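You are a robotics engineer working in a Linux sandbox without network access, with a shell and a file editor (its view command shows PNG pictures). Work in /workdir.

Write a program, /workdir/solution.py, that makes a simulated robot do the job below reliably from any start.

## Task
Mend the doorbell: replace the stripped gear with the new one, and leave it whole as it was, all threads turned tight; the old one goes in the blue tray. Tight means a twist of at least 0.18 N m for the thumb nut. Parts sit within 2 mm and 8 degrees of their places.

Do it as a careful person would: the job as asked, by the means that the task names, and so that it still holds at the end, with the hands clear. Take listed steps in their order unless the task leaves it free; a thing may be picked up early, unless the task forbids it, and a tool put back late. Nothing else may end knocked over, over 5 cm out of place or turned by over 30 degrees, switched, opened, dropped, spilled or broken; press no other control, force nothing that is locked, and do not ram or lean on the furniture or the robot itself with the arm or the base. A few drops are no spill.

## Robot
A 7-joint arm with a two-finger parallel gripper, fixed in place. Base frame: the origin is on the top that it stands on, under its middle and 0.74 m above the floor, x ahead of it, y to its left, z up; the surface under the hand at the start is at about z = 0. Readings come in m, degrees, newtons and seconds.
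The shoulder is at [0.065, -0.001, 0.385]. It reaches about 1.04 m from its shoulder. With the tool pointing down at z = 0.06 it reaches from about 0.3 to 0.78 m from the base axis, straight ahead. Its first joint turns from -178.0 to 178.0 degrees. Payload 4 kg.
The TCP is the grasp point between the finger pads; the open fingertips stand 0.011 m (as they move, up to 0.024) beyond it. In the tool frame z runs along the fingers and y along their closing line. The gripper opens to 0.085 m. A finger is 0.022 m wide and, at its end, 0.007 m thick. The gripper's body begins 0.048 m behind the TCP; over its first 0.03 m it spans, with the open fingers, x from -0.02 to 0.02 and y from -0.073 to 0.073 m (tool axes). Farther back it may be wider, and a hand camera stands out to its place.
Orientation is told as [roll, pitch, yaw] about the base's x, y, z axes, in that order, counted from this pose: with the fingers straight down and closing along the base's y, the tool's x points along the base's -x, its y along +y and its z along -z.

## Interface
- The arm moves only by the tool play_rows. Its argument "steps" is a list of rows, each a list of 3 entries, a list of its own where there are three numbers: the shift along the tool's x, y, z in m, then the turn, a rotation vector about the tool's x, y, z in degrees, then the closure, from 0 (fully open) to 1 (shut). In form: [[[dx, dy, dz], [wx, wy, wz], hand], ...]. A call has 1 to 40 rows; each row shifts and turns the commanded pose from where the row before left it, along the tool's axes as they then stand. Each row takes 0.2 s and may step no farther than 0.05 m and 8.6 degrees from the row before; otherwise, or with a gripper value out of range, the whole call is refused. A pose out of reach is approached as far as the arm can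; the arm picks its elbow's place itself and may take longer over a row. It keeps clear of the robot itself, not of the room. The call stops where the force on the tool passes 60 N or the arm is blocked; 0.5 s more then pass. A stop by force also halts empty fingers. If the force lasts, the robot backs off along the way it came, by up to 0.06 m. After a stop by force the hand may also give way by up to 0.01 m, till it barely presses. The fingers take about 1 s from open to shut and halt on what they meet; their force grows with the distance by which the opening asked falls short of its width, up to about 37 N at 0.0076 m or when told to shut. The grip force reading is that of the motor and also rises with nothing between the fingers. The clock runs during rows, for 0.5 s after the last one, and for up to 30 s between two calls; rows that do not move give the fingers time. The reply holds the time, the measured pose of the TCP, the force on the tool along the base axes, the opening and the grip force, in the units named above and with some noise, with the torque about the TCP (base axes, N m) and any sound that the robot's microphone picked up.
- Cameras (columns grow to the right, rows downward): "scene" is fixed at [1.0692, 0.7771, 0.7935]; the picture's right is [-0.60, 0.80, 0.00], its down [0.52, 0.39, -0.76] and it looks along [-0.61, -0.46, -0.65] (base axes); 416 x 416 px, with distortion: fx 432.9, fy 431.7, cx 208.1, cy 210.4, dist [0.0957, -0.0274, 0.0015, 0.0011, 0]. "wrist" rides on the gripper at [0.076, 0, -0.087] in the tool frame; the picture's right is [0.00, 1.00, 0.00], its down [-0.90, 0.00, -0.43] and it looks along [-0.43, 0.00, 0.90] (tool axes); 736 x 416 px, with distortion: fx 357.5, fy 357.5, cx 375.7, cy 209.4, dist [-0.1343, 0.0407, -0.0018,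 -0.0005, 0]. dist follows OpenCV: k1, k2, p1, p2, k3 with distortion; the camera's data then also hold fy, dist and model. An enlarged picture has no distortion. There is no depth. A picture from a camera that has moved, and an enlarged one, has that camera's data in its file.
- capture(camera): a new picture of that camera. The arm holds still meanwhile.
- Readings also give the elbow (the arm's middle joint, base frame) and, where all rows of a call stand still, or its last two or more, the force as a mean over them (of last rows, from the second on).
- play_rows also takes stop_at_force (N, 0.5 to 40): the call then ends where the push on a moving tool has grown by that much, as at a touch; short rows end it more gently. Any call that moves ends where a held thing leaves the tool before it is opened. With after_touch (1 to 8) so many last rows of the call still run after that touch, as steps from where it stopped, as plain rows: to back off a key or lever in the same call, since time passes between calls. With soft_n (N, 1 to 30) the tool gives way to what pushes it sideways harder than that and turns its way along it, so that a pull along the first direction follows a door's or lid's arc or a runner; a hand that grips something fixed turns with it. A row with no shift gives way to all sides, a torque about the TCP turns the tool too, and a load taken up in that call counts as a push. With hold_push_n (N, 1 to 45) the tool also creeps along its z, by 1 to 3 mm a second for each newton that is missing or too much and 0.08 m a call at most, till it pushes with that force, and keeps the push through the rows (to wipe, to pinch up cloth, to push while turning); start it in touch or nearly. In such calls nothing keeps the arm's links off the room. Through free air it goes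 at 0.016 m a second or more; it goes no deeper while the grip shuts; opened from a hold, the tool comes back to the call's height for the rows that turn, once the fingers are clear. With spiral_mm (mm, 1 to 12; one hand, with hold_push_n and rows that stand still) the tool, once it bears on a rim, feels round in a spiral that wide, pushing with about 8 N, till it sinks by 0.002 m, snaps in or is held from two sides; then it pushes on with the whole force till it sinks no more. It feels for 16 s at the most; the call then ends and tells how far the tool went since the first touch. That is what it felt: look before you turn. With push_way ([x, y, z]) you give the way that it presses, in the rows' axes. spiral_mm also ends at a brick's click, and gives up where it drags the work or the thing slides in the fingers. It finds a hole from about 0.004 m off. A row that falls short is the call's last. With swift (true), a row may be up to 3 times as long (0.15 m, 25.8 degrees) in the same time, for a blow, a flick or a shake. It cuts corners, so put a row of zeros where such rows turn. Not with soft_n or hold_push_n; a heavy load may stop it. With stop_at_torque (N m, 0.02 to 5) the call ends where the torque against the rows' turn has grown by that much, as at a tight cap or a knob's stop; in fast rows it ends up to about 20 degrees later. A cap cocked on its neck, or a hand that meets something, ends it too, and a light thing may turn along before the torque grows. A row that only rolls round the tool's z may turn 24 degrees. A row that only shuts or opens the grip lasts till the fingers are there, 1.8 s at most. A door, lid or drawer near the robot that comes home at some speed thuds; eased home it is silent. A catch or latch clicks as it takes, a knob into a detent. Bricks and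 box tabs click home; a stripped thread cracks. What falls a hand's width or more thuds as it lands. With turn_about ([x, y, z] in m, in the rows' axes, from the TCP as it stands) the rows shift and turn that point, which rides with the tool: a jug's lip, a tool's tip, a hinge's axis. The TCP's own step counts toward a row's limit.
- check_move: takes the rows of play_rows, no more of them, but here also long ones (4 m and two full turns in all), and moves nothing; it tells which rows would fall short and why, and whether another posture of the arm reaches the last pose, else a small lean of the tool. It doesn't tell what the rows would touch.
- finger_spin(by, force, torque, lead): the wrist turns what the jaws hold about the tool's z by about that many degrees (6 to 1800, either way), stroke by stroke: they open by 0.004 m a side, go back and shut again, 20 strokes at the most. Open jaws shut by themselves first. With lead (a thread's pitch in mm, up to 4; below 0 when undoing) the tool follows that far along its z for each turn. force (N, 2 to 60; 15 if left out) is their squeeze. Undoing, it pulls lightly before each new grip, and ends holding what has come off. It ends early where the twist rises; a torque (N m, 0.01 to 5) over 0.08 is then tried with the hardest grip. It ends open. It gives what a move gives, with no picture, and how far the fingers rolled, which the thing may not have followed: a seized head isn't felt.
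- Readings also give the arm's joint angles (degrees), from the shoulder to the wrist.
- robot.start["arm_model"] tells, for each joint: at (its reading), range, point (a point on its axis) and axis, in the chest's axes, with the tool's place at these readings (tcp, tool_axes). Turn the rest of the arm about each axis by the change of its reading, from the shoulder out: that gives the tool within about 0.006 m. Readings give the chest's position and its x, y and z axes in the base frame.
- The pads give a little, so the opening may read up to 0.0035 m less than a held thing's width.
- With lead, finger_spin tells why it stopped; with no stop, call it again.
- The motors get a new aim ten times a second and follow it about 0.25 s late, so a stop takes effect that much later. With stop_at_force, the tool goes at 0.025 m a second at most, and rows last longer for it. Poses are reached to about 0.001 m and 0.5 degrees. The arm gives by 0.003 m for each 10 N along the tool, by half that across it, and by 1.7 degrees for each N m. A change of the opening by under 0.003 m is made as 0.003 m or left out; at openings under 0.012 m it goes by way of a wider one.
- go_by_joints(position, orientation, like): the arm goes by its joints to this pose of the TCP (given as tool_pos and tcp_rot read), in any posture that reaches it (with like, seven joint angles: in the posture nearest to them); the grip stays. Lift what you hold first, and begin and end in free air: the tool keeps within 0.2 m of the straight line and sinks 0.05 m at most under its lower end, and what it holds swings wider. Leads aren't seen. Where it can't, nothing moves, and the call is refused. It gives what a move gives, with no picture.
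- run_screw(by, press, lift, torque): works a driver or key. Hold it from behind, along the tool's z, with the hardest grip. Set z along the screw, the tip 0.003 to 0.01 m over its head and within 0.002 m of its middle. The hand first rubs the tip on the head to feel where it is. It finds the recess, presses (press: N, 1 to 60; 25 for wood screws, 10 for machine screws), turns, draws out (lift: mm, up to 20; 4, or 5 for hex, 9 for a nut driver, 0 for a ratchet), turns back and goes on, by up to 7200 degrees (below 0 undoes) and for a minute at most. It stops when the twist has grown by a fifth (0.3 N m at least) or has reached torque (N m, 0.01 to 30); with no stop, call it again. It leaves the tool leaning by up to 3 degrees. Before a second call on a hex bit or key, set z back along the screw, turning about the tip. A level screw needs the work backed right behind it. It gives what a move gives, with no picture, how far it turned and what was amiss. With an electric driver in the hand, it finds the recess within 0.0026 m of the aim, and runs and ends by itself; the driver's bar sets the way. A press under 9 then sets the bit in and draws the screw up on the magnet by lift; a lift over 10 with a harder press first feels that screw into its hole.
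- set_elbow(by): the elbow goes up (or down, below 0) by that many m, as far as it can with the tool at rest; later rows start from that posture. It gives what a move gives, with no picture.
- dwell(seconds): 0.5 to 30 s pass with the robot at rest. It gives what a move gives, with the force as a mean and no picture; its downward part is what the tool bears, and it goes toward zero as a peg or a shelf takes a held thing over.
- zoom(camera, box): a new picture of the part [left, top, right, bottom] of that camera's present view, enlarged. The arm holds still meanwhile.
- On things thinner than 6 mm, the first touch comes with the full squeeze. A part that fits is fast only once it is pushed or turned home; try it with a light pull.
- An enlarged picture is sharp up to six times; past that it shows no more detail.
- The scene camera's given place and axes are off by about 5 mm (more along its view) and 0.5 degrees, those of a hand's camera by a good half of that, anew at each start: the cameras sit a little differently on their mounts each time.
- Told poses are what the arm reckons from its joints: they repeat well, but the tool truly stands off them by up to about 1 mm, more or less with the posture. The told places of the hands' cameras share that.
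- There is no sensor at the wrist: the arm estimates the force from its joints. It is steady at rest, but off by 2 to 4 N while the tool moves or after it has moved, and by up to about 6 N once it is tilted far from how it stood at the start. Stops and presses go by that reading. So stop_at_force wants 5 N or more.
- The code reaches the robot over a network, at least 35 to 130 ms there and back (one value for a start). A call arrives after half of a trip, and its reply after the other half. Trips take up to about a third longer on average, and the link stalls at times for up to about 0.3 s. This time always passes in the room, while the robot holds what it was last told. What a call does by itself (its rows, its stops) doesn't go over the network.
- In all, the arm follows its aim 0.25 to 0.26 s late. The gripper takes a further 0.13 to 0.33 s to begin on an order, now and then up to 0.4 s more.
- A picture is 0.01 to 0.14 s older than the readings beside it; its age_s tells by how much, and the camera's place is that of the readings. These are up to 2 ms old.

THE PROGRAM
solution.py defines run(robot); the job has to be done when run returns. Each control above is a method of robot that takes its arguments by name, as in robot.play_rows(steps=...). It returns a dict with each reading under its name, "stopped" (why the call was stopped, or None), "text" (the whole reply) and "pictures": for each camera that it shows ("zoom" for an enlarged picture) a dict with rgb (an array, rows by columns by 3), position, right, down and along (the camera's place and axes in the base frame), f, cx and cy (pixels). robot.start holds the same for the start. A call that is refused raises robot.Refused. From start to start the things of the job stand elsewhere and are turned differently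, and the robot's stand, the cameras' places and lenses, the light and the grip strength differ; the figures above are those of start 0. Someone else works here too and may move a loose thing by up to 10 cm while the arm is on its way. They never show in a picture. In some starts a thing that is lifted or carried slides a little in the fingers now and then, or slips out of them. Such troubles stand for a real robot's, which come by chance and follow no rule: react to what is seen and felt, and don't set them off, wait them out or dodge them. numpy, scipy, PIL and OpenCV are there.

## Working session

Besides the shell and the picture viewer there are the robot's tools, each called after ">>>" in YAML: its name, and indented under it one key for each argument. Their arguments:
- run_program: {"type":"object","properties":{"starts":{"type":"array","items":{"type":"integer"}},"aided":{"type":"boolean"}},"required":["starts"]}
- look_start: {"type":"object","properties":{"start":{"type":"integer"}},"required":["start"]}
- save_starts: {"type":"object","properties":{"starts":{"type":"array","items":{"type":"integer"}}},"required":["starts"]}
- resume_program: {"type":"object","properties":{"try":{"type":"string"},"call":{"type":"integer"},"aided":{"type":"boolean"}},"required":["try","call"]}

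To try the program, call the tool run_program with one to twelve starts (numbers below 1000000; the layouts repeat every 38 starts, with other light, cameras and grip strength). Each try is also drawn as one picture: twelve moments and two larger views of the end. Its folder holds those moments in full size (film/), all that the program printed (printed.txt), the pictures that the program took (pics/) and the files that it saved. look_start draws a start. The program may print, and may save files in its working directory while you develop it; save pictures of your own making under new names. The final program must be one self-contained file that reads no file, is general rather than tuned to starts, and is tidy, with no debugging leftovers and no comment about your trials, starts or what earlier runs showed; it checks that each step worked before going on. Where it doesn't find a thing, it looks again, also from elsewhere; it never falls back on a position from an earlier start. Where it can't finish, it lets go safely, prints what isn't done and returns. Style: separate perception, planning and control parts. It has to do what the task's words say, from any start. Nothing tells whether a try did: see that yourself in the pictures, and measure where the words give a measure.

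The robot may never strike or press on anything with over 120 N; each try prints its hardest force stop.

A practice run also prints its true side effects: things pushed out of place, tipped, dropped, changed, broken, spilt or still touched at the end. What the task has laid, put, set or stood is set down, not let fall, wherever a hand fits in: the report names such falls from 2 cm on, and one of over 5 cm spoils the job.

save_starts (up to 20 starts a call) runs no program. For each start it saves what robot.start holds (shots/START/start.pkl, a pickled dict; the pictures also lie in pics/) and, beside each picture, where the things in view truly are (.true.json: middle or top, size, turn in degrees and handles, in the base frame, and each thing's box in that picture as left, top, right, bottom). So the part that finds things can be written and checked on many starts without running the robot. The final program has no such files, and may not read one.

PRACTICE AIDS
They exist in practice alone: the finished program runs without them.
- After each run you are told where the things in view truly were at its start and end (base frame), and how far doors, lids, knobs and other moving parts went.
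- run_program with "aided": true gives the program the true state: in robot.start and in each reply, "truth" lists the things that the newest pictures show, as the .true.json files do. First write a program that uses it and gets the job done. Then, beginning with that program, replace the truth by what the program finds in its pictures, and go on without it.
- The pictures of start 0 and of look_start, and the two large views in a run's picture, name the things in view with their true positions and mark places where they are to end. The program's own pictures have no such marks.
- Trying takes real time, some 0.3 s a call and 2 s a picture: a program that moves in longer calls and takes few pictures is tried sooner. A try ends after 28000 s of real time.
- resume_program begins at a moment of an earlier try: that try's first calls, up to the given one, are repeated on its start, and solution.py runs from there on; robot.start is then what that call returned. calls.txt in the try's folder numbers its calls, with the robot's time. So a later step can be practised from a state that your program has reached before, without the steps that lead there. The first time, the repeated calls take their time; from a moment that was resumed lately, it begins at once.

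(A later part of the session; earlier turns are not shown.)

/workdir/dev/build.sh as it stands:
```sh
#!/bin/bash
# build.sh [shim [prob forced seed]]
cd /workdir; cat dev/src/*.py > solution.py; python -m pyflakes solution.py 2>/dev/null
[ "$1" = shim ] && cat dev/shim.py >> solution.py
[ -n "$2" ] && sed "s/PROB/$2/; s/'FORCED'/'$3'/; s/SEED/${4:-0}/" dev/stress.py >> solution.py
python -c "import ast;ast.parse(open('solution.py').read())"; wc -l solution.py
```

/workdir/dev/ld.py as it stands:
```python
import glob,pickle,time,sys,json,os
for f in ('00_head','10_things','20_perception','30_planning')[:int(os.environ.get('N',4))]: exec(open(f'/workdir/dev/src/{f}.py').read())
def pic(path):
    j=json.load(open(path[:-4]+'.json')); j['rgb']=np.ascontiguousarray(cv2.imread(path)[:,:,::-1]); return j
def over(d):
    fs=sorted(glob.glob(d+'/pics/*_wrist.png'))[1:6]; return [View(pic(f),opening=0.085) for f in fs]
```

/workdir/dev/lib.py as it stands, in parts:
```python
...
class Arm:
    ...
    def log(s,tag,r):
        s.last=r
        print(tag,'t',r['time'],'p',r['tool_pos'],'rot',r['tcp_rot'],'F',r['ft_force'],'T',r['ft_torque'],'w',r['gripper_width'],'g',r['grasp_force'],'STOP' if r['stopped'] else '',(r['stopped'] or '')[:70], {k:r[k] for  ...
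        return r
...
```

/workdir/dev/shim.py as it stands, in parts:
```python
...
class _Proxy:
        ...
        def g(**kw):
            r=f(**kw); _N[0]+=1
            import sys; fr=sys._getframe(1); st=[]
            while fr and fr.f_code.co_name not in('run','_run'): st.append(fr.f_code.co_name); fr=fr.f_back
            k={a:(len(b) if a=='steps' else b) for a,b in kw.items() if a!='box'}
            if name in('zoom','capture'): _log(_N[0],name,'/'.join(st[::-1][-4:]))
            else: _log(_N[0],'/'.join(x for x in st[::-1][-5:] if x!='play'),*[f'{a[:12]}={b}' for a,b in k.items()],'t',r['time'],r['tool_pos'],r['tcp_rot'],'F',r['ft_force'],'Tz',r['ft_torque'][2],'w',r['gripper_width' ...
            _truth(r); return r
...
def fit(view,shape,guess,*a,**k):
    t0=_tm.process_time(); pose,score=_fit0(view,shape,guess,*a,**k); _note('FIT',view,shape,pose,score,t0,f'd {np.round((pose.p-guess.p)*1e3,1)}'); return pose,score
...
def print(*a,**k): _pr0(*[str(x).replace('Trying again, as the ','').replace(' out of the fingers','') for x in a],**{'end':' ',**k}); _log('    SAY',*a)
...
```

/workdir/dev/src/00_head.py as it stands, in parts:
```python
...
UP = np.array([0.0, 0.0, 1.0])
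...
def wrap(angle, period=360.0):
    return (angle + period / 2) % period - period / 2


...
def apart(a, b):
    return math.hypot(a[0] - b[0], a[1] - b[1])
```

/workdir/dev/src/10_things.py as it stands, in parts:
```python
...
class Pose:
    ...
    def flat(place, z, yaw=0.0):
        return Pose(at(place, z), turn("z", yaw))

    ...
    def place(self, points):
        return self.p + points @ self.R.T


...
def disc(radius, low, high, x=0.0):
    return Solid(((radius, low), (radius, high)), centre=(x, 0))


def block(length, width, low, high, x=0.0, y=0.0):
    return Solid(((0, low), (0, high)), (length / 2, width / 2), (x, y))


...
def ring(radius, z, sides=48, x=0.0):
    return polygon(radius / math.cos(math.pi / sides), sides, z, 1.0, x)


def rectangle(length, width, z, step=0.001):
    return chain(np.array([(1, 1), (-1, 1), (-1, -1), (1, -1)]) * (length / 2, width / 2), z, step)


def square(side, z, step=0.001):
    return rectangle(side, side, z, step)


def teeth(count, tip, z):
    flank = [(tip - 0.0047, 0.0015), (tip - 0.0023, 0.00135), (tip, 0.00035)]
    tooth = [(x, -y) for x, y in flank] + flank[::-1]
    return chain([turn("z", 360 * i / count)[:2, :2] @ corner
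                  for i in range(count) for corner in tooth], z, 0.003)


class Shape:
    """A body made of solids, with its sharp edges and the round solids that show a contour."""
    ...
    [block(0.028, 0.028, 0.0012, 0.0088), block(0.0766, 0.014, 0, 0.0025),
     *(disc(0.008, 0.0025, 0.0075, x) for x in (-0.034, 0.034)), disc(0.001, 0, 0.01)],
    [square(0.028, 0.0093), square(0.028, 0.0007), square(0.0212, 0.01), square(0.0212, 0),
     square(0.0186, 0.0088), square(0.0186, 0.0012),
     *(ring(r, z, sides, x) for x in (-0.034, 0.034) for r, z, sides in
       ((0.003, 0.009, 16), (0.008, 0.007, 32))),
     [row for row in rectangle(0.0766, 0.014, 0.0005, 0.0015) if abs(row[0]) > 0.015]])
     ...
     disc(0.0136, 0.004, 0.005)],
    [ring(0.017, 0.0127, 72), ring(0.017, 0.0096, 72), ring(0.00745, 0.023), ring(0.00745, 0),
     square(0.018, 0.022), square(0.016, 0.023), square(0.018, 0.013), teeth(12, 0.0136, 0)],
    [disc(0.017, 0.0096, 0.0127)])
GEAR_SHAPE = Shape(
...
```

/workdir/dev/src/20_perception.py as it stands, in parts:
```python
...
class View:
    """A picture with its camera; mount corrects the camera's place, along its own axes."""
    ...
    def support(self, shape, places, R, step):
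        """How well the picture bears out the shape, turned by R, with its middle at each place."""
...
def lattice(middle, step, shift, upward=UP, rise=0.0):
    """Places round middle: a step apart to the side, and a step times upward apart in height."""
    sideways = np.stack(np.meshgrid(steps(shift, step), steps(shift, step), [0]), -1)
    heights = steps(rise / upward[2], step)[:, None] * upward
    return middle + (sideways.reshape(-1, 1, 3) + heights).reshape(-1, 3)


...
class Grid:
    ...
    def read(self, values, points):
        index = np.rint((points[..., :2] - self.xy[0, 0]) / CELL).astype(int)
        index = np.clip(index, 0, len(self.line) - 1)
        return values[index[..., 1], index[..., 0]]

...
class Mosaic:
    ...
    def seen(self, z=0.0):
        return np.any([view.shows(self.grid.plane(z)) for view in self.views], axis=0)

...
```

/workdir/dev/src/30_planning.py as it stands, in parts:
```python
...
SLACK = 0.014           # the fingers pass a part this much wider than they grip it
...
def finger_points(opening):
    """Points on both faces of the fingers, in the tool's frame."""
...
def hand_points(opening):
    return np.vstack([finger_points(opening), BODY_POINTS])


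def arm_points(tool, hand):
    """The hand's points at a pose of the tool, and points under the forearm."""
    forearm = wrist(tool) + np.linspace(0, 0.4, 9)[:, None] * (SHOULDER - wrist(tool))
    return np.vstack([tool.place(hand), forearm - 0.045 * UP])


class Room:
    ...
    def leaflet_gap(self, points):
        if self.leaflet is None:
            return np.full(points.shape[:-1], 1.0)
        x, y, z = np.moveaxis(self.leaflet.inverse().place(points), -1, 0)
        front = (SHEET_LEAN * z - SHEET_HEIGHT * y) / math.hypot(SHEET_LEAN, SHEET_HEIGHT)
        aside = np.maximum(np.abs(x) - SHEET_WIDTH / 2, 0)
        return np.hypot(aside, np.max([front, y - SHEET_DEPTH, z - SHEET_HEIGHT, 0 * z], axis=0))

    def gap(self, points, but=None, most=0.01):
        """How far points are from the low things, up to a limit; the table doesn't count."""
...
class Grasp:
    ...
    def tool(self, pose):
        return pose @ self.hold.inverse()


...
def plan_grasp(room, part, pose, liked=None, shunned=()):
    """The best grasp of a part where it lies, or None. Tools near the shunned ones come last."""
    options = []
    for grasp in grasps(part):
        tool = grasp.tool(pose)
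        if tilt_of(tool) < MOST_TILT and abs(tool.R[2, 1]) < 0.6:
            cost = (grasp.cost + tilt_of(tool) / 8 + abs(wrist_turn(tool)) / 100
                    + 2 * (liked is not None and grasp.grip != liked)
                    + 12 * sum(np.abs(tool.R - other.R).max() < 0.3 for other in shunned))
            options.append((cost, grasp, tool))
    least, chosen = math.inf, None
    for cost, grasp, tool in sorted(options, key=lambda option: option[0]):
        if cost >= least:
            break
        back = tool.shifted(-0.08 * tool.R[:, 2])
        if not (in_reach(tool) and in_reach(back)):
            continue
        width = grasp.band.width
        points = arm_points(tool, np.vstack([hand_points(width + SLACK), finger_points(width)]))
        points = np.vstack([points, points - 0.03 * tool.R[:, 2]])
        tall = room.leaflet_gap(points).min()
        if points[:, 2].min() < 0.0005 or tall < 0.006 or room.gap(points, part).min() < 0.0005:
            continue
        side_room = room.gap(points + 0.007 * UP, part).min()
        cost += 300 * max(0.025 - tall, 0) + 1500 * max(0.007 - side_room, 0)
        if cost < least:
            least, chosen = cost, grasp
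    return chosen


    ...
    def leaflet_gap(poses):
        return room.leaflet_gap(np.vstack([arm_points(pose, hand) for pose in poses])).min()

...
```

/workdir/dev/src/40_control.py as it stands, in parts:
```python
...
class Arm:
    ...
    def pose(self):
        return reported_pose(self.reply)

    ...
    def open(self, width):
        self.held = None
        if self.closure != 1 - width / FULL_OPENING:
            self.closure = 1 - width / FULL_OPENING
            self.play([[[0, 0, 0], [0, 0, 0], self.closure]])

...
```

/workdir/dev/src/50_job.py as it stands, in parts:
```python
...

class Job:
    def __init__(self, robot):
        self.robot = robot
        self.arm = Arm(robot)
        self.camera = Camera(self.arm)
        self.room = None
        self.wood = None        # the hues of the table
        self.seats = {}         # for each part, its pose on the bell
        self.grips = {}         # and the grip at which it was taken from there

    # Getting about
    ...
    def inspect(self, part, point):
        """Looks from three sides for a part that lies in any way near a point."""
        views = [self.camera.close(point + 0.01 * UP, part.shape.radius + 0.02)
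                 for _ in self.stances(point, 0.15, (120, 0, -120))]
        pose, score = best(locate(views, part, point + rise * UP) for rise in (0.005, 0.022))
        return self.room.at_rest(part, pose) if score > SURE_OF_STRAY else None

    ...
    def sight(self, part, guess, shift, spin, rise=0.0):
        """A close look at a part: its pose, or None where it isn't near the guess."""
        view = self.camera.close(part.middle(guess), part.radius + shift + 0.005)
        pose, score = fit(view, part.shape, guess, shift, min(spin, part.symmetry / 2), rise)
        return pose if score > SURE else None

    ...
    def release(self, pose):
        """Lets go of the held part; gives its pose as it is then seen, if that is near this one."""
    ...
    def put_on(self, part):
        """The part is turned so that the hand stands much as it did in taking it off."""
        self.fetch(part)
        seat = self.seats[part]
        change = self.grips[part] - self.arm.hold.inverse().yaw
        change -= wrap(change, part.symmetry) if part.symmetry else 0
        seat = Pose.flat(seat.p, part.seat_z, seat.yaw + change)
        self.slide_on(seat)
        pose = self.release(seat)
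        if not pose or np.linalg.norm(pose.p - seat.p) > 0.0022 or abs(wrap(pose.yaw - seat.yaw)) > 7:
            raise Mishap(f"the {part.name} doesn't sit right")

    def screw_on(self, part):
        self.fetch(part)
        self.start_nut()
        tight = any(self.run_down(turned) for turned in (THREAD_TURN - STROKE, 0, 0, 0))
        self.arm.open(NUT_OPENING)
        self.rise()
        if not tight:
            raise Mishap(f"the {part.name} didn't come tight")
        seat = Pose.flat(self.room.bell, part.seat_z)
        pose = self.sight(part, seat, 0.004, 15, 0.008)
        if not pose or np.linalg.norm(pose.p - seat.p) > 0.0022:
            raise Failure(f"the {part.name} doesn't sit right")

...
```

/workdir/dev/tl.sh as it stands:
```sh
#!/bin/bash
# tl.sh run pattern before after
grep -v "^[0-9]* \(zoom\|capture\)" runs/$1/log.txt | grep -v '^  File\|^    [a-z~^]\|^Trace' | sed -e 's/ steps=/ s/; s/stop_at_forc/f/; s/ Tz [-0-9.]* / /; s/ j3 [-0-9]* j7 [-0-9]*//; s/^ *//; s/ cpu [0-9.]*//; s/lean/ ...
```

```bash
cd /workdir; dev/tl.sh 024_start4 "SAY Trying" 14 8 230; echo; grep -h "FIT\|LOC" runs/024_start4/log.txt | awk '{for(i=1;i<=NF;i++) if($i=="score") printf "%s:%s ",substr($2,1,2),$(i+1)}'; echo; grep -h "FIT\|LOC" runs/024_start18/log.txt | awk '{for(i=1;i<=NF;i++) if($i=="score") printf "%s:%s ",substr($2,1,2),$(i+1)}'; echo; grep -h GRASP runs/024_start*/log.txt | cut -c1-110
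```

```text
TRUE red striker (0.636,-0.057,0.11) -135.0 0 0.104
FIT striker [ 0.6361 -0.0584 0.1022] yaw -134.8 l 0.7 score 0.204 d [-1.3 -0.9 -2.4] ERR [ 0.2 -1.4 -2.8] yaw 0.2 tt 0
FIT striker [ 0.6366 -0.058 0.103 ] yaw -134.8 l 0.3 score 0.199 d [0.4 0.4 0.9] ERR [ 0.6 -1. -2. ] yaw 0.2 tt 0
239 persist/put_on/slide_on/move s1 t 411.7 [0.6373,-0.0556,0.1311] [0.2,0.4,-134.6] F [-1.8,-0.3,-1.6] w 0.0281 
TRUE red striker (0.637,-0.056,0.11) -135.0 0 0.104
240 put_on/slide_on/settle/move s1 t 412.5 [0.6371,-0.0556,0.1263] [0.2,0.4,-134.6] F [-1.3,0.4,-1.7] w 0.0281 
TRUE red striker (0.637,-0.056,0.105) -135.0 0 0.1
241 persist/put_on/slide_on/feel s16 f=8 t 416.2 [0.6373,-0.0564,0.0662] [0.2,0.3,-134.6] F [-1.9,0.6,3.3] w 0.0281 
TRUE steel pinion (0.637,-0.057,0.039) 135.0 0 0.027
TRUE red striker (0.637,-0.057,0.045) -135.0 0 0.039
242 put_on/release/let_go/open s1 t 417.8 [0.6372,-0.0564,0.0662] [0.2,0.4,-134.6] F [-0.6,0.7,-0.6] w 0.0419 
TRUE red striker (0.637,-0.057,0.045) -135.0 0 0.04
243 put_on/release/rise/move s2 t 418.8 [0.6372,-0.0563,0.1275] [0.1,0.2,-134.6] F [0.4,1.2,-2.6] w 0.0419 
FIT striker [ 0.6369 -0.0572 0.0377] yaw -134.7 l 0.0 score 0.198 d [-0.3 0.2 -2.3] ERR [-0.1 -0.2 -2.3] yaw 0.3 tt 0
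SAY Trying again,as the striker doesn't sit right.
245 persist/recover/let_go/open s1 t 420.1 [0.6373,-0.0558,0.1268] [0.2,0.2,-134.6] F [1.0,1.0,-1.9] w 0.056 
246 persist/recover/feel s8 f=20 t 422.2 [0.6365,-0.0557,0.1566] [0.1,0.2,-134.6] F [-0.6,-0.4,1.2] w 0.056 
GRASP striker l 0 band 0 grip 180 plain True tilt 0 rest [0. 0.] wt 51
247 pick_up/find/travel/move s2 t 423.2 [0.6373,-0.057,0.1265] [0.0,0.0,-134.6] F [-1.2,-0.4,-0.8] w 0.056 
248 <genexpr>/pick_up/find/open s1 t 424.5 [0.6373,-0.0571,0.1264] [0.0,0.0,-134.6] F [-1.2,-0.4,-0.7] w 0.0419 
FIT striker [ 0.6373 -0.0569 0.04 ] yaw -134.7 l 0.0 score 0.193 d [0.5 0.3 0. ] ERR [0.3 0.1 0. ] yaw 0.3 tt 0
250 pick_up/pick/settle/move s1 t 425.4 [0.6373,-0.0571,0.1264] [0.0,0.0,-134.6] F [-1.1,-0.4,-0.7] w 0.0419 
251 <genexpr>/pick_up/pick/feel s16 f=8 t 429.2 [0.6375,-0.057,0.066] [0.0,-0.1,-134.6] F [-0.9,0.0,-1.0] w 0.0419 

nu:0.254 nu:0.214 nu:0.202 ge:0.218 ge:0.184 ge:0.263 ge:0.263 ge:0.240 ge:0.286 ge:0.282 ge:0.233 nu:0.274 nu:0.255 nu:0.288 go:0.179 go:0.150 go:0.153 go:0.181 go:0.170 go:0.155 st:0.152 st:0.198 st:0.116 st:0.203 st:0.201 st:0.192 pi:0.188 pi:0.169 pi:0.166 pi:0.217 pi:0.217 pi:0.182 pi:0.120 pi:0.108 pi:0.118 pi:0.110 pi:0.141 ge:0.023 ge:0.017 ge:0.238 ge:0.017 ge:0.209 ge:0.175 ge:0.202 ge:0.202 ge:0.219 ge:0.206 ge:0.215 ge:0.256 ge:0.251 ge:0.317 pi:0.130 pi:0.126 pi:0.117 pi:0.102 pi:0.162 st:0.185 st:0.165 st:0.204 st:0.199 st:0.198 st:0.193 st:0.094 st:0.207 st:0.201 st:0.206 go:0.164 go:0.139 go:0.167 go:0.162 go:0.147 nu:0.150 nu:0.176 nu:0.323 nu:0.302 nu:0.232 
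nu:0.214 nu:0.203 nu:0.186 ge:0.265 ge:0.081 ge:0.256 nu:0.254 nu:0.229 nu:0.285 go:0.150 go:0.131 go:0.120 go:0.141 go:0.141 go:0.148 st:0.153 st:0.178 st:0.107 st:0.196 st:0.196 st:0.169 pi:0.182 pi:0.176 pi:0.146 pi:0.170 pi:0.151 pi:0.179 pi:0.163 pi:0.146 pi:0.161 pi:0.155 pi:0.178 ge:0.026 ge:0.012 ge:0.209 ge:0.014 ge:0.175 ge:0.155 ge:0.183 ge:0.182 ge:0.187 ge:0.253 ge:0.280 ge:0.257 ge:0.249 ge:0.290 pi:0.003 pi:0.143 pi:0.045 pi:0.162 pi:0.167 pi:0.198 pi:0.197 pi:0.181 pi:0.162 pi:0.144 pi:0.166 pi:0.160 pi:0.204 st:0.163 st:0.160 st:0.166 st:0.165 st:0.173 go:0.166 go:0.127 go:0.136 go:0.131 go:0.140 nu:0.187 nu:0.225 nu:0.260 nu:0.236 nu:0.252 
    GRASP new gear lean 0 band 0 grip 11.25 plain True tilt 0 rest [0. 0.] wt 63 cpu 0.2
    GRASP gong lean 0 band 0 grip 210 plain True tilt 0 rest [0. 0.] wt 0 cpu 0.1
    GRASP striker lean 0 band 0 grip 0 plain True tilt 0 rest [0. 0.] wt 61 cpu 0.1
    GRASP pinion lean 0 band 1 grip 210 plain False tilt 0 rest [0. 0.] wt 2 cpu 0.2
    GRASP pinion lean 0 band 0 grip 180 plain True tilt 0 rest [0. 0.] wt -15 cpu 0.0
    GRASP stripped gear lean 0 band 0 grip 11.25 plain True tilt 0 rest [0. 0.] wt -16 cpu 0.2
    GRASP new gear lean 0 band 0 grip 11.25 plain True tilt 0 rest [0. 0.] wt 63 cpu 0.0
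    GRASP pinion lean 0 band 0 grip 180 plain True tilt 0 rest [0. 0.] wt -16 cpu 0.0
    GRASP pinion lean 0 band 1 grip 270 plain False tilt 0 rest [0. 0.] wt -9 cpu 0.1
    GRASP pinion lean 0 band 0 grip 270 plain True tilt 0 rest [0. 0.] wt -16 cpu 0.0
    GRASP striker lean 0 band 0 grip 0 plain True tilt 0 rest [0. 0.] wt 37 cpu 0.0
    GRASP gong lean 0 band 0 grip 210 plain True tilt 0 rest [0. 0.] wt 13 cpu 0.0
    GRASP thumb nut lean 0 band 0 grip 255 plain True tilt 0 rest [0. 0.] wt -11 cpu 0.1
    GRASP new gear lean 0 band 1 grip 326.25 plain False tilt 30 rest [30.  0.] wt -4 cpu 0.2
    GRASP new gear lean 0 band 1 grip 326.25 plain False tilt 30 rest [30.  0.] wt -4 cpu 0.0
    GRASP gong lean 0 band 0 grip 225 plain True tilt 0 rest [0. 0.] wt 5 cpu 0.1
    GRASP striker lean 0 band 0 grip 180 plain True tilt 0 rest [0. 0.] wt 51 cpu 0.1
    GRASP pinion lean 0 band 1 grip 225 plain False tilt 0 rest [0. 0.] wt 6 cpu 0.2
    GRASP pinion lean 0 band 0 grip 270 plain True tilt 0 rest [0. 0.] wt 42 cpu 0.0
    GRASP stripped gear lean 0 band 0 grip 11.25 plain True tilt 0 rest [0. 0.] wt -26 cpu 0.2
    GRASP new gear lean 0 band 0 grip 11.25 plain True tilt 0 rest [0. 0.] wt 40 cpu 0.0
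    GRASP pinion lean 0 band 0 grip 270 plain True tilt 0 rest [0. 0.] wt 42 cpu 0.0
    GRASP striker lean 0 band 0 grip 180 plain True tilt 0 rest [0. 0.] wt 58 cpu 0.0
    GRASP striker lean 0 band 0 grip 180 plain True tilt 0 rest [0. 0.] wt 51 cpu 0.0
    GRASP gong lean 0 band 0 grip 225 plain True tilt 0 rest [0. 0.] wt 32 cpu 0.0
    GRASP thumb nut lean 0 band 0 grip 255 plain True tilt 0 rest [0. 0.] wt -13 cpu 0.1
```

```bash
cd /workdir && cat > dev/errs.py <<'E'
import sys,glob,re,numpy as np
from collections import defaultdict
S=defaultdict(list)
for f in [g for a in sys.argv[1:] for g in glob.glob(f'runs/{a}*/log.txt')]:
    ctx=''; k=0
    for l in open(f):
        m=re.match(r'\d+ zoom (\S+)',l)
        if m: p=m[1].split('/'); ctx=[x for x in p if x in('measure_nut','first_sight','find','pick','check_hold','release','screw_on','inspect')][-1:] or [p[0]]; ctx=ctx[0]; k=0
        m=re.match(r'\s+FIT (\w+).*score ([\d.]+).*ERR \[(.*?)\] yaw (\S+) truetilt (\d+)',l)
        if m and float(m[2])>0.075:
            k+=1; e=[float(x) for x in m[3].split()]
            if np.hypot(*e[:2])<6: S[m[1],ctx+(str(k) if ctx=='check_hold' else '')].append([np.hypot(*e[:2]),e[2],float(m[4]),float(m[2])])
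for k in sorted(S):
    v=np.array(S[k]); print(f'{k[0]:8}{k[1]:13}n{len(v):3} xy {v[:,0].mean():.1f} max {v[:,0].max():.1f} | z {v[:,1].mean():+.1f} sd {v[:,1].std():.1f} | yaw sd {np.sqrt((v[:,2]**2).mean()):.1f} | score {np.median(v[:,3]):.2f} min {v[:,3].min():.3f}')
E
python dev/errs.py 024; dev/tl.sh 024_start18 "score 0.003" 3 30 200 | grep -v "^[0-9]* .*/move\|^[0-9]* .*open"
```

```text
gear    check_hold1  n  5 xy 1.0 max 1.4 | z -0.9 sd 0.2 | yaw sd 0.3 | score 0.26 min 0.183
gear    check_hold2  n  5 xy 1.1 max 1.8 | z -0.3 sd 0.5 | yaw sd 0.2 | score 0.25 min 0.182
gear    find         n  7 xy 1.1 max 1.3 | z +0.0 sd 0.0 | yaw sd 0.1 | score 0.25 min 0.175
gear    first_sight  n  2 xy 1.3 max 1.7 | z +0.0 sd 0.0 | yaw sd 0.1 | score 0.22 min 0.209
gear    pick         n  5 xy 1.1 max 1.6 | z +0.0 sd 0.0 | yaw sd 0.2 | score 0.21 min 0.155
gear    release      n  5 xy 0.9 max 1.7 | z -0.1 sd 0.4 | yaw sd 0.3 | score 0.23 min 0.187
gong    check_hold1  n  4 xy 0.8 max 1.1 | z -0.2 sd 0.4 | yaw sd 0.2 | score 0.15 min 0.136
gong    check_hold2  n  4 xy 0.8 max 1.2 | z -0.2 sd 0.2 | yaw sd 0.2 | score 0.15 min 0.131
gong    find         n  4 xy 1.2 max 2.0 | z +0.0 sd 0.0 | yaw sd 0.2 | score 0.16 min 0.131
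gong    first_sight  n  2 xy 0.6 max 0.8 | z +0.0 sd 0.0 | yaw sd 0.1 | score 0.16 min 0.150
gong    pick         n  4 xy 0.8 max 1.5 | z +0.0 sd 0.0 | yaw sd 0.2 | score 0.13 min 0.120
gong    release      n  4 xy 0.9 max 1.7 | z +0.5 sd 0.6 | yaw sd 0.3 | score 0.15 min 0.140
nut     check_hold1  n  4 xy 1.0 max 1.3 | z -0.5 sd 0.5 | yaw sd 0.6 | score 0.27 min 0.254
nut     check_hold2  n  4 xy 1.2 max 1.7 | z -0.0 sd 0.7 | yaw sd 0.4 | score 0.25 min 0.229
nut     find         n  2 xy 1.3 max 1.4 | z +0.4 sd 0.0 | yaw sd 0.2 | score 0.17 min 0.150
nut     measure_nut  n  6 xy 2.6 max 3.6 | z -2.4 sd 3.1 | yaw sd 0.3 | score 0.21 min 0.186
nut     pick         n  2 xy 1.2 max 1.7 | z +0.4 sd 0.0 | yaw sd 0.7 | score 0.20 min 0.176
nut     release      n  2 xy 1.4 max 1.7 | z +0.1 sd 0.4 | yaw sd 0.2 | score 0.29 min 0.285
nut     screw_on     n  2 xy 0.9 max 1.3 | z +0.3 sd 0.2 | yaw sd 0.7 | score 0.24 min 0.232
pinion  check_hold1  n  7 xy 1.0 max 1.7 | z -0.8 sd 0.5 | yaw sd 0.4 | score 0.17 min 0.117
pinion  check_hold2  n  7 xy 0.8 max 1.6 | z -0.3 sd 0.7 | yaw sd 0.5 | score 0.15 min 0.102
pinion  find         n  7 xy 0.8 max 1.2 | z -0.5 sd 0.0 | yaw sd 0.4 | score 0.16 min 0.120
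pinion  first_sight  n  2 xy 1.1 max 1.3 | z -0.5 sd 0.0 | yaw sd 0.4 | score 0.18 min 0.182
pinion  pick         n  7 xy 1.0 max 1.6 | z -0.5 sd 0.0 | yaw sd 0.5 | score 0.15 min 0.108
pinion  release      n  7 xy 1.0 max 1.4 | z -1.6 sd 0.7 | yaw sd 0.4 | score 0.18 min 0.141
striker check_hold1  n  5 xy 1.6 max 1.8 | z -2.1 sd 0.5 | yaw sd 0.2 | score 0.20 min 0.166
striker check_hold2  n  5 xy 1.3 max 1.7 | z -1.5 sd 0.4 | yaw sd 0.2 | score 0.20 min 0.165
striker find         n  5 xy 0.8 max 1.3 | z +0.0 sd 0.0 | yaw sd 0.1 | score 0.18 min 0.163
striker first_sight  n  2 xy 0.8 max 1.0 | z +0.0 sd 0.0 | yaw sd 0.1 | score 0.15 min 0.152
striker pick         n  5 xy 1.1 max 1.5 | z +0.0 sd 0.0 | yaw sd 0.2 | score 0.12 min 0.094
striker release      n  5 xy 1.0 max 1.6 | z -1.6 sd 0.5 | yaw sd 0.2 | score 0.19 min 0.169
GRASP pinion l 0 band 0 grip 180 plain True tilt 0 rest [0. 0.] wt -16
FIT pinion [ 0.5424 -0.2786 0. ] yaw 128.4 l 0.0 score 0.003 d [-3. -5.7 0. ] ERR [-3.6 -4.6 -0.5] yaw -6.6 tt 0
TRUE steel pinion (0.543,-0.35,0.012) 135.0 0 0.0
LOC pinion [ 0.5424 -0.3492 0.0016] yaw 44.7 l 0.2 score 0.143 from [ 0.542 -0.348 0.016] ERR [-0.6 0.8 1.1] yaw -0.3 tt 0
LOC pinion [ 0.5573 -0.3568 0.0298] yaw 79.1 l 91.4 score 0.045 from [ 0.542 -0.348 0.034] ERR [ 3.2 -3.9 17.5] yaw 34.1 tt 0
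GRASP pinion l 0 band 1 grip 270 plain False tilt 0 rest [0. 0.] wt -9
FIT pinion [ 0.5423 -0.349 0. ] yaw 44.5 l 0.0 score 0.162 d [-0.1 0.1 0. ] ERR [-0.7 1. -0.5] yaw -0.5 tt 0
223 <genexpr>/pick_up/pick/feel s13 f=8 t 401.4 [0.5423,-0.3491,0.0289] [0.1,0.0,134.7] F [0.6,1.0,1.5] w 0.0483 
224 <genexpr>/pick_up/pick/shut s1 t 403.0 [0.5425,-0.3493,0.0295] [0.1,0.0,134.3] F [0.1,0.5,1.7] w 0.0339 
FIT pinion [ 0.5423 -0.3497 0. ] yaw 44.5 l 0.0 score 0.167 d [ 0. -0.7 0. ] ERR [-0.7 0.3 -0.5] yaw -0.5 tt 0
226 <genexpr>/pick_up/pick/feel s15 f=12 t 406.9 [0.5423,-0.3486,0.0881] [0.1,0.0,134.3] F [0.6,0.0,-1.9] w 0.0339 
TRUE steel pinion (0.542,-0.349,0.07) 135.0 0 0.058
TRUE steel pinion (0.547,-0.273,0.071) 135.0 0 0.059
FIT pinion [ 0.5461 -0.2722 0.058 ] yaw 44.7 l 0.3 score 0.198 d [-0.7 0.8 -1. ] ERR [-0.9 0.8 -1.5] yaw -0.3 tt 0
FIT pinion [ 0.5463 -0.2724 0.0582] yaw 44.4 l 0.1 score 0.197 d [ 0.1 -0.1 0.2] ERR [-0.7 0.6 -1.3] yaw -0.6 tt 0
TRUE steel pinion (0.547,-0.273,0.07) 135.0 0 0.059
230 pick_up/park/set_down/feel s17 f=6 t 414.7 [0.547,-0.2737,0.0294] [-0.2,0.0,134.3] F [0.7,0.7,1.7] w 0.0339 STOP row 17: touch; the commanded pose now lies on the row's line,as far along as the to
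```

```bash
cd /workdir && ls runs/024_start4/pics | head -8 | tr '\n' ' '; cat > dev/t_tmp.py <<'E'
import os,re; os.environ['N']='3'
exec(open('dev/ld.py').read())
from multiprocessing import Pool
cv2.setNumThreads(1)
def cases(nm):
    out=[]
    for d in glob.glob('runs/024_*'):
        pics=sorted(glob.glob(d+'/pics/*.png')); pics=[p for p in pics if not p.endswith(('000_scene.png','000_wrist.png'))]; k=-1; first=False
        for l in open(d+'/log.txt'):
            if re.match(r'\d+ (zoom|capture)',l): k+=1; first=True
            m=re.match(r'\s+FIT (\w+) \[(.*?)\] yaw (\S+) lean (\S+) score ([\d.]+)',l)
            if m and first and m[1]==nm and float(m[5])>0.09: out.append((pics[k],Pose.flat([float(x) for x in m[2].split()],float(m[2].split()[2]),float(m[3])))); first=False
    return out
def striker(wx=0.034,hub=0.028,ho=0.0212,hi=0.0186,wr=0.008,wz=0.007,pz=0.009,ax=0.0766,aw=0.014,hz=0.0093):
    return Shape([block(0.028, 0.028, 0.0012, 0.0088), block(0.0766, 0.014, 0, 0.0025), *(disc(wr, 0.0025, 0.0075, x) for x in (-wx, wx)), disc(0.001, 0, 0.01)],
    [square(hub, hz), square(hub, 0.0007), square(ho, 0.01), square(ho, 0), square(hi, 0.0088), square(hi, 0.0012),
     *(ring(r, z, sides, x) for x in (-wx, wx) for r, z, sides in ((0.003, pz, 16), (wr, wz, 32))), [row for row in rectangle(ax, aw, 0.0005, 0.0015) if abs(row[0]) > 0.015]])
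C=[(View(pic(p)),g) for p,g in cases('striker')][::2]
def ev(k):
    S=striker(**k); r=[fit(v,S,g,0.003,1,0.006) for v,g in C]
    return k,np.mean([s for _,s in r]),np.mean([p.p[2]-g.p[2] for (p,_),(v,g) in zip(r,C)])*1e3
ks=[{}]+[{n:v+d} for n,v,e in (('wx',0.034,5e-4),('hub',0.028,4e-4),('ho',0.0212,4e-4),('hi',0.0186,4e-4),('wr',0.008,3e-4),('wz',0.007,8e-4),('pz',0.009,8e-4),('aw',0.014,5e-4),('hz',0.0093,6e-4)) for d in (-e,e)]
print(len(C))
for k,s,z in Pool(2).map(ev,ks): print({a:round(b,4) for a,b in k.items()},round(s,4),round(z,2))
E
OMP_NUM_THREADS=1 python dev/t_tmp.py
```

```text
000_scene.json 000_scene.png 000_wrist.json 000_wrist.png 002_wrist.json 002_wrist.png 004_wrist.json 004_wrist.png 11
{} 0.1724 -4.5
{'wx': 0.0335} 0.1615 -3.36
{'wx': 0.0345} 0.1697 -5.6
{'hub': 0.0276} 0.1708 -4.01
{'hub': 0.0284} 0.1653 -4.84
{'ho': 0.0208} 0.1676 -4.26
{'ho': 0.0216} 0.1691 -4.69
{'hi': 0.0182} 0.1722 -4.42
{'hi': 0.019} 0.1689 -4.61
{'wr': 0.0077} 0.1644 -4.3
{'wr': 0.0083} 0.1652 -4.5
{'wz': 0.0062} 0.1686 -4.15
{'wz': 0.0078} 0.1639 -4.74
{'pz': 0.0082} 0.1703 -4.49
{'pz': 0.0098} 0.1681 -4.69
{'aw': 0.0135} 0.1724 -4.52
{'aw': 0.0145} 0.1699 -4.6
{'hz': 0.0087} 0.1694 -4.3
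{'hz': 0.0099} 0.1638 -4.57
```

```bash
cd /workdir && cat >> dev/t_tmp.py <<'E'
E
python - <<'E'
s=open('/workdir/dev/t_tmp.py').read(); s=s[:s.index("C=[(View")]
s+='''
def pinion(fr=0.017,fz=0.0127,fl=0.0096,br=0.00745,sq=0.018,sqz=0.022,tq=0.016,sb=0.013,tip=0.0136):
    return Shape([disc(0.0115, 0, 0.0095), block(0.018, 0.018, 0.013, 0.022), block(0.016, 0.016, 0.022, 0.023), disc(0.0136, 0.004, 0.005)],
    [ring(fr, fz, 72), ring(fr, fl, 72), ring(br, 0.023), ring(br, 0), square(sq, sqz), square(tq, 0.023), square(sq, sb), teeth(12, tip, 0)], [disc(fr, fl, fz)])
import inspect
def job(a):
    nm,make,dz=a
    C=[(View(pic(p)),g) for p,g in cases(nm)]; S=make(); T=[]
    for v,g in C:
        p,_=fit(v,S,g,0.003,1,0.007); m=p.place(S.middle); ray=m-v.origin; T.append((v,Pose(m+ray/ray[2]*dz,p.R)))
    def ev(k):
        S=make(**k); return np.mean([v.support(S,lattice(p.p,0.00012,0.0006),p.R,0.0001).max() for v,p in T])
    k={n:q.default for n,q in inspect.signature(make).parameters.items()}; s=ev(k); s0=s
    for st in (6e-4,4e-4,2e-4,2e-4,1e-4,1e-4):
        for n in k:
            for d in (st,-st):
                k2={**k,n:k[n]+d}; s2=ev(k2)
                if s2>s: k,s=k2,s2; break
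    S2=make(**k); z=np.mean([fit(v,S2,g,0.003,1,0.007)[0].p[2]-fit(v,S,g,0.003,1,0.007)[0].p[2] for v,g in C])
    return nm,len(C),round(s0,3),round(s,3),{a:round(b,5) for a,b in k.items()},round(z*1e3,2)
for r in Pool(2).map(job,[('striker',striker,0.0017),('pinion',pinion,0.0007)]): print(r)
'''
open('/workdir/dev/t_tmp.py','w').write(s)
E
OMP_NUM_THREADS=1 python dev/t_tmp.py
```

```text
('striker', 22, np.float32(0.161), np.float32(0.178), {'wx': 0.0337, 'hub': 0.0276, 'ho': 0.021, 'hi': 0.0182, 'wr': 0.0079, 'wz': 0.0067, 'pz': 0.0089, 'ax': 0.0766, 'aw': 0.0139, 'hz': 0.0091}, np.float64(1.65))
('pinion', 30, np.float32(0.159), np.float32(0.171), {'fr': 0.0169, 'fz': 0.0126, 'fl': 0.0094, 'br': 0.00735, 'sq': 0.018, 'sqz': 0.0219, 'tq': 0.016, 'sb': 0.0128, 'tip': 0.0135}, np.float64(0.56))
```

```bash
cd /workdir && python - <<'E'
def edit(p):
    global s,P
    if 'P' in globals(): open(P,'w').write(s)
    if p: P='/workdir/dev/src/'+p; s=open(P).read()
def rep(a,b):
    global s
    assert s.count(a)==1,(s.count(a),a); s=s.replace(a,b)
edit('10_things.py')
rep('''     *(disc(0.008, 0.0025, 0.0075, x) for x in (-0.034, 0.034)), disc(0.001, 0, 0.01)],
    [square(0.028, 0.0093), square(0.028, 0.0007), square(0.0212, 0.01), square(0.0212, 0),
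     square(0.0186, 0.0088), square(0.0186, 0.0012),
     *(ring(r, z, sides, x) for x in (-0.034, 0.034) for r, z, sides in
       ((0.003, 0.009, 16), (0.008, 0.007, 32))),''','''     *(disc(0.0079, 0.0025, 0.007, x) for x in (-0.0337, 0.0337)), disc(0.001, 0, 0.01)],
    [square(0.0276, 0.0091), square(0.0276, 0.0007), square(0.021, 0.01), square(0.021, 0),
     square(0.0182, 0.0088), square(0.0182, 0.0012),
     *(ring(r, z, sides, x) for x in (-0.0337, 0.0337) for r, z, sides in
       ((0.003, 0.0089, 16), (0.0079, 0.0067, 32))),''')
rep("[block(0.028, 0.028, 0.0012, 0.0088)","[block(0.0276, 0.0276, 0.0012, 0.0088)")
rep('''    [ring(0.017, 0.0127, 72), ring(0.017, 0.0096, 72), ring(0.00745, 0.023), ring(0.00745, 0),
     square(0.018, 0.022), square(0.016, 0.023), square(0.018, 0.013), teeth(12, 0.0136, 0)],
    [disc(0.017, 0.0096, 0.0127)])''','''    [ring(0.0169, 0.0126, 72), ring(0.0169, 0.0094, 72), ring(0.0073, 0.023), ring(0.0073, 0),
     square(0.018, 0.022), square(0.016, 0.023), square(0.018, 0.0128), teeth(12, 0.0135, 0)],
    [disc(0.0169, 0.0094, 0.0126)])''')
rep("disc(0.0136, 0.004, 0.005)","disc(0.0135, 0.004, 0.005)")
edit('30_planning.py')
rep('''        width = grasp.band.width
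        points = arm_points(tool, np.vstack([hand_points(width + SLACK), finger_points(width)]))
        points = np.vstack([points, points - 0.03 * tool.R[:, 2]])
        tall = room.leaflet_gap(points).min()
        if points[:, 2].min() < 0.0005 or tall < 0.006 or room.gap(points, part).min() < 0.0005:
            continue
        side_room = room.gap(points + 0.007 * UP, part).min()
''','''        coming = arm_points(tool, hand_points(grasp.band.width + SLACK))
        coming = np.vstack([coming, coming - 0.03 * tool.R[:, 2]])
        points = np.vstack([coming, tool.place(finger_points(grasp.band.width))])
        tall = room.leaflet_gap(points).min()
        if points[:, 2].min() < 0.0005 or tall < 0.006 or room.gap(points, part).min() < 0.0005:
            continue
        side_room = room.gap(coming + 0.007 * UP, part).min()
''')
edit('50_job.py')
rep('''        pose = self.release(seat)
        if not pose or np.linalg.norm(pose.p - seat.p) > 0.0022 or abs(wrap(pose.yaw - seat.yaw)) > 7:
''','''        pose = self.release(seat)
        if not is_at(pose, seat) or abs(wrap(pose.yaw - seat.yaw)) > 7:
''')
rep('''        pose = self.sight(part, seat, 0.004, 15, 0.008)
        if not pose or np.linalg.norm(pose.p - seat.p) > 0.0022:
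''','''        if not is_at(self.sight(part, seat, 0.004, 15, 0.008), seat):
''')
rep('''

class Job:''','''

def is_at(seen, seat):
    """Whether a part that was looked for lies on its seat, as far as one view can tell."""
    return seen is not None and apart(seen.p, seat.p) < 0.0025 and abs(seen.p[2] - seat.p[2]) < 0.003


class Job:''')
edit(None)
E
cat > dev/ed.py <<'E'
import atexit
_F={}; _c=[None]
def edit(p):
    p=p if '/' in p else [f for f in __import__('glob').glob('/workdir/dev/src/*.py') if f.split('/')[-1].startswith(p)][0]
    _F.setdefault(p,open(p).read()); _c[0]=p
def rep(a,b):
    s=_F[_c[0]]; assert s.count(a)==1,(s.count(a),a); _F[_c[0]]=s.replace(a,b)
def cut(a,b,new):
    s=_F[_c[0]]; i=s.index(a); j=s.index(b,i); _F[_c[0]]=s[:i]+new+s[j:]
def save():
    for p,s in _F.items(): open(p,'w').write(s)
E
dev/build.sh shim 0.35 0.3 0
```

```text
1756 solution.py
```

>>> run_program:
  starts: [25,26,28,29,30,32,34,35,36,37,21,22]
  aided: true

```text
start 25: the simulator could not run this start; take another

start 26: the simulator could not run this start; take another

start 28: the program ran to its end; ended at 1702 s after 610 calls; force stops 0; side effects: db old was dropped, not set down; picture: runs/025_start28/film.png
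truly, at the start (base frame, m): new gear middle [0.546, -0.388, 0.004], turned -138.0 degrees; brass gong middle [0.495, -0.127, 0.059], turned 135.0 degrees; thumb nut middle [0.495, -0.127, 0.094], turned 135.0 degrees; scrap top [0.318, 0.021, 0.004], turned 131.0 degrees; blue tray middle [0.318, 0.021, 0.013], turned 131.0 degrees
truly, at the end (base frame, m): new gear middle [0.546, -0.388, 0.004], turned -138.0 degrees; steel pinion middle [0.645, -0.159, 0.012], turned -3.0 degrees; red striker middle [0.459, 0.057, 0.005], turned -137.0 degrees; brass gong middle [0.641, -0.325, 0.023], turned 131.0 degrees; thumb nut middle [0.65, -0.218, 0.012], turned -134.0 degrees; stripped gear middle [0.354, 0.009, 0.008], turned -161.0 degrees; scrap top [0.321, 0.042, 0.004], turned 121.0 degrees
[N gong]gong slipped. [L striker]striker slipped. [L pinion]pinion slipped. [F pinion]pinion slipped. [N gear]stripped gear slipped. stripped gear slipped. arm didn't get through. arm didn't get through. arm didn't get through. Stopped, as the arm didn't get through. Not done: lay in the tray the stripped gear; put on the new gear; put on the pinion; put on the striker; put on the gong; screw on the thumb nut

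start 29: the simulator could not run this start; take another

start 30: the simulator could not run this start; take another

start 32: the simulator could not run this start; take another

start 34: the simulator could not run this start; take another

start 35: the simulator could not run this start; take another

start 36: the program ran to its end; ended at 1746 s after 771 calls; force stops 0; side effects: none; picture: runs/025_start36/film.png
truly, at the start (base frame, m): new gear middle [0.701, -0.153, 0.004], turned -127.0 degrees; brass gong middle [0.566, -0.127, 0.059], turned 135.0 degrees; thumb nut middle [0.566, -0.127, 0.094], turned 135.0 degrees; scrap top [0.389, 0.021, 0.004], turned 131.0 degrees; leaflet middle [0.358, -0.281, 0.133], turned 151.0 degrees
truly, at the end (base frame, m): brass gong middle [0.566, -0.127, 0.059], turned 96.0 degrees; stripped gear middle [0.388, 0.021, 0.008], turned -149.0 degrees; scrap top [0.389, 0.021, 0.004], turned 131.0 degrees; leaflet middle [0.358, -0.281, 0.133], turned 151.0 degrees; blue tray middle [0.389, 0.021, 0.013], turned 131.0 degrees
[F nut]thumb nut slipped. [N gong]gong slipped. [F striker]striker slipped. [L pinion]pinion slipped. [N pinion]pinion slipped. [N gear]stripped gear slipped. stripped gear slipped. [L striker]striker slipped. [L gong]gong slipped. [N gong]gong slipped. [L nut]thumb nut slipped. [F nut]thumb nut slipped. Stopped, as the thumb nut wasn't found within reach. Not done: screw on the thumb nut

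start 37: the simulator could not run this start; take another

start 21: the simulator could not run this start; take another

start 22: the simulator could not run this start; take another
```

```bash
cd /workdir; ls -d runs/025*; for d in runs/025*; do echo $d $(ls $d | wc -l) $(ls -la --time-style=full-iso $d/log.txt 2>/dev/null | cut -c30-70); tail -n 1 $d/log.txt 2>/dev/null | cut -c1-150; done; free -m; df -h /workdir /tmp | cat; nproc; du -sh runs
```

```text
runs/025_start21
runs/025_start22
runs/025_start25
runs/025_start26
runs/025_start28
runs/025_start29
runs/025_start30
runs/025_start32
runs/025_start34
runs/025_start35
runs/025_start36
runs/025_start37
runs/025_start21 59 0 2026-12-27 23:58:00.165942873 +0000 run
    FIT striker [0.4952 0.0859 0.103 ] yaw 44.6 lean 0.0 score 0.198 d [0. 0. 0.] cpu 0.0 ERR [0.2 0.9 0. ] yaw -0.4 truetilt 0
runs/025_start22 61 9 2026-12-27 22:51:40.401797416 +0000 run
    LOC striker [0.491  0.2362 0.002 ] yaw 43.0 lean 0.8 score 0.161 from [0.491 0.237 0.01 ] cpu 15.1 ERR [-0.9 -0.9  2. ] yaw -0.0 truetilt 0
runs/025_start25 60 4 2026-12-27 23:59:06.893945312 +0000 run
    GRASP striker lean 179 band 0 grip 180 plain False tilt 19 rest [ 60. 100.] wt 105 cpu 0.0
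runs/025_start26 50 0 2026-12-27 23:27:39.113876315 +0000 run
    FIT gear [ 0.4257 -0.0124  0.0033] yaw 27.7 lean 0.0 score 0.185 d [-0.3  0.  -0.7] cpu 220.1 ERR [ 0.7  0.6 -0.7] yaw -0.3 truetilt 0
runs/025_start28 117 5 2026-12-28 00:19:56.185990972 +0000 run
610 withdraw/_feel/feel steps=8 stop_at_forc=20 t 1702.1 [0.3129, -0.699, 0.331] [1.8, 9.9, 135.0] F [0.3, 0.4, -0.9] Tz 0.11 w 0.085 j3 76 j7 26  {'o
runs/025_start29 54 2 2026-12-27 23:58:55.189944884 +0000 run
    LOC pinion [0.6337 0.1168 0.0299] yaw 16.7 lean 75.4 score 0.037 from [0.646 0.12  0.034] cpu 9.7 ERR [-67.7 389.8  16.8] yaw -14.3 truetilt 68
runs/025_start30 48 4 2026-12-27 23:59:16.153945650 +0000 run
    GRASP stripped gear lean 83 band 1 grip 213.75 plain False tilt 53 rest [-30.   0.] wt -80 cpu 0.1
runs/025_start32 55 5 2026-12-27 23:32:02.937885957 +0000 run
    FIT gear [0.4571 0.0458 0.    ] yaw -17.4 lean 0.0 score 0.127 d [0.4 0.4 0. ] cpu 240.9 ERR [ 1.1 -1.2  0. ] yaw -0.4 truetilt 180
runs/025_start34 34 9 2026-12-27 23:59:27.685946072 +0000 run
    GRASP none striker
runs/025_start35 36 3 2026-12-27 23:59:21.345945840 +0000 run
    LOC striker [0.6109 0.6318 0.0343] yaw 68.8 lean 48.2 score 0.049 from [0.61  0.622 0.027] cpu 429.1 ERR [270.6 172.7  32.6] yaw -52.2 truetilt 18
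runs/025_start36 144 67 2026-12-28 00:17:03.237984651 +0000 ru
771 withdraw/_feel/feel steps=8 stop_at_forc=20 t 1746.4 [0.3147, -0.1925, 0.2409] [0.0, -0.2, -96.9] F [2.3, 1.0, 1.5] Tz -0.19 w 0.0847 j3 -36 j7 10
runs/025_start37 66 9 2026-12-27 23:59:39.857946516 +0000 run
    GRASP striker lean 0 band 0 grip 0 plain True tilt 0 rest [0. 0.] wt 77 cpu 0.0
               total        used        free      shared  buff/cache   available
Mem:            3984         363        3314          13         537        3621
Swap:              0           0           0
Filesystem      Size  Used Avail Use% Mounted on
/dev/vda        252G  4.0G   78G   5% /
/dev/vda        252G  4.0G   78G   5% /
2
2.6G	runs
```

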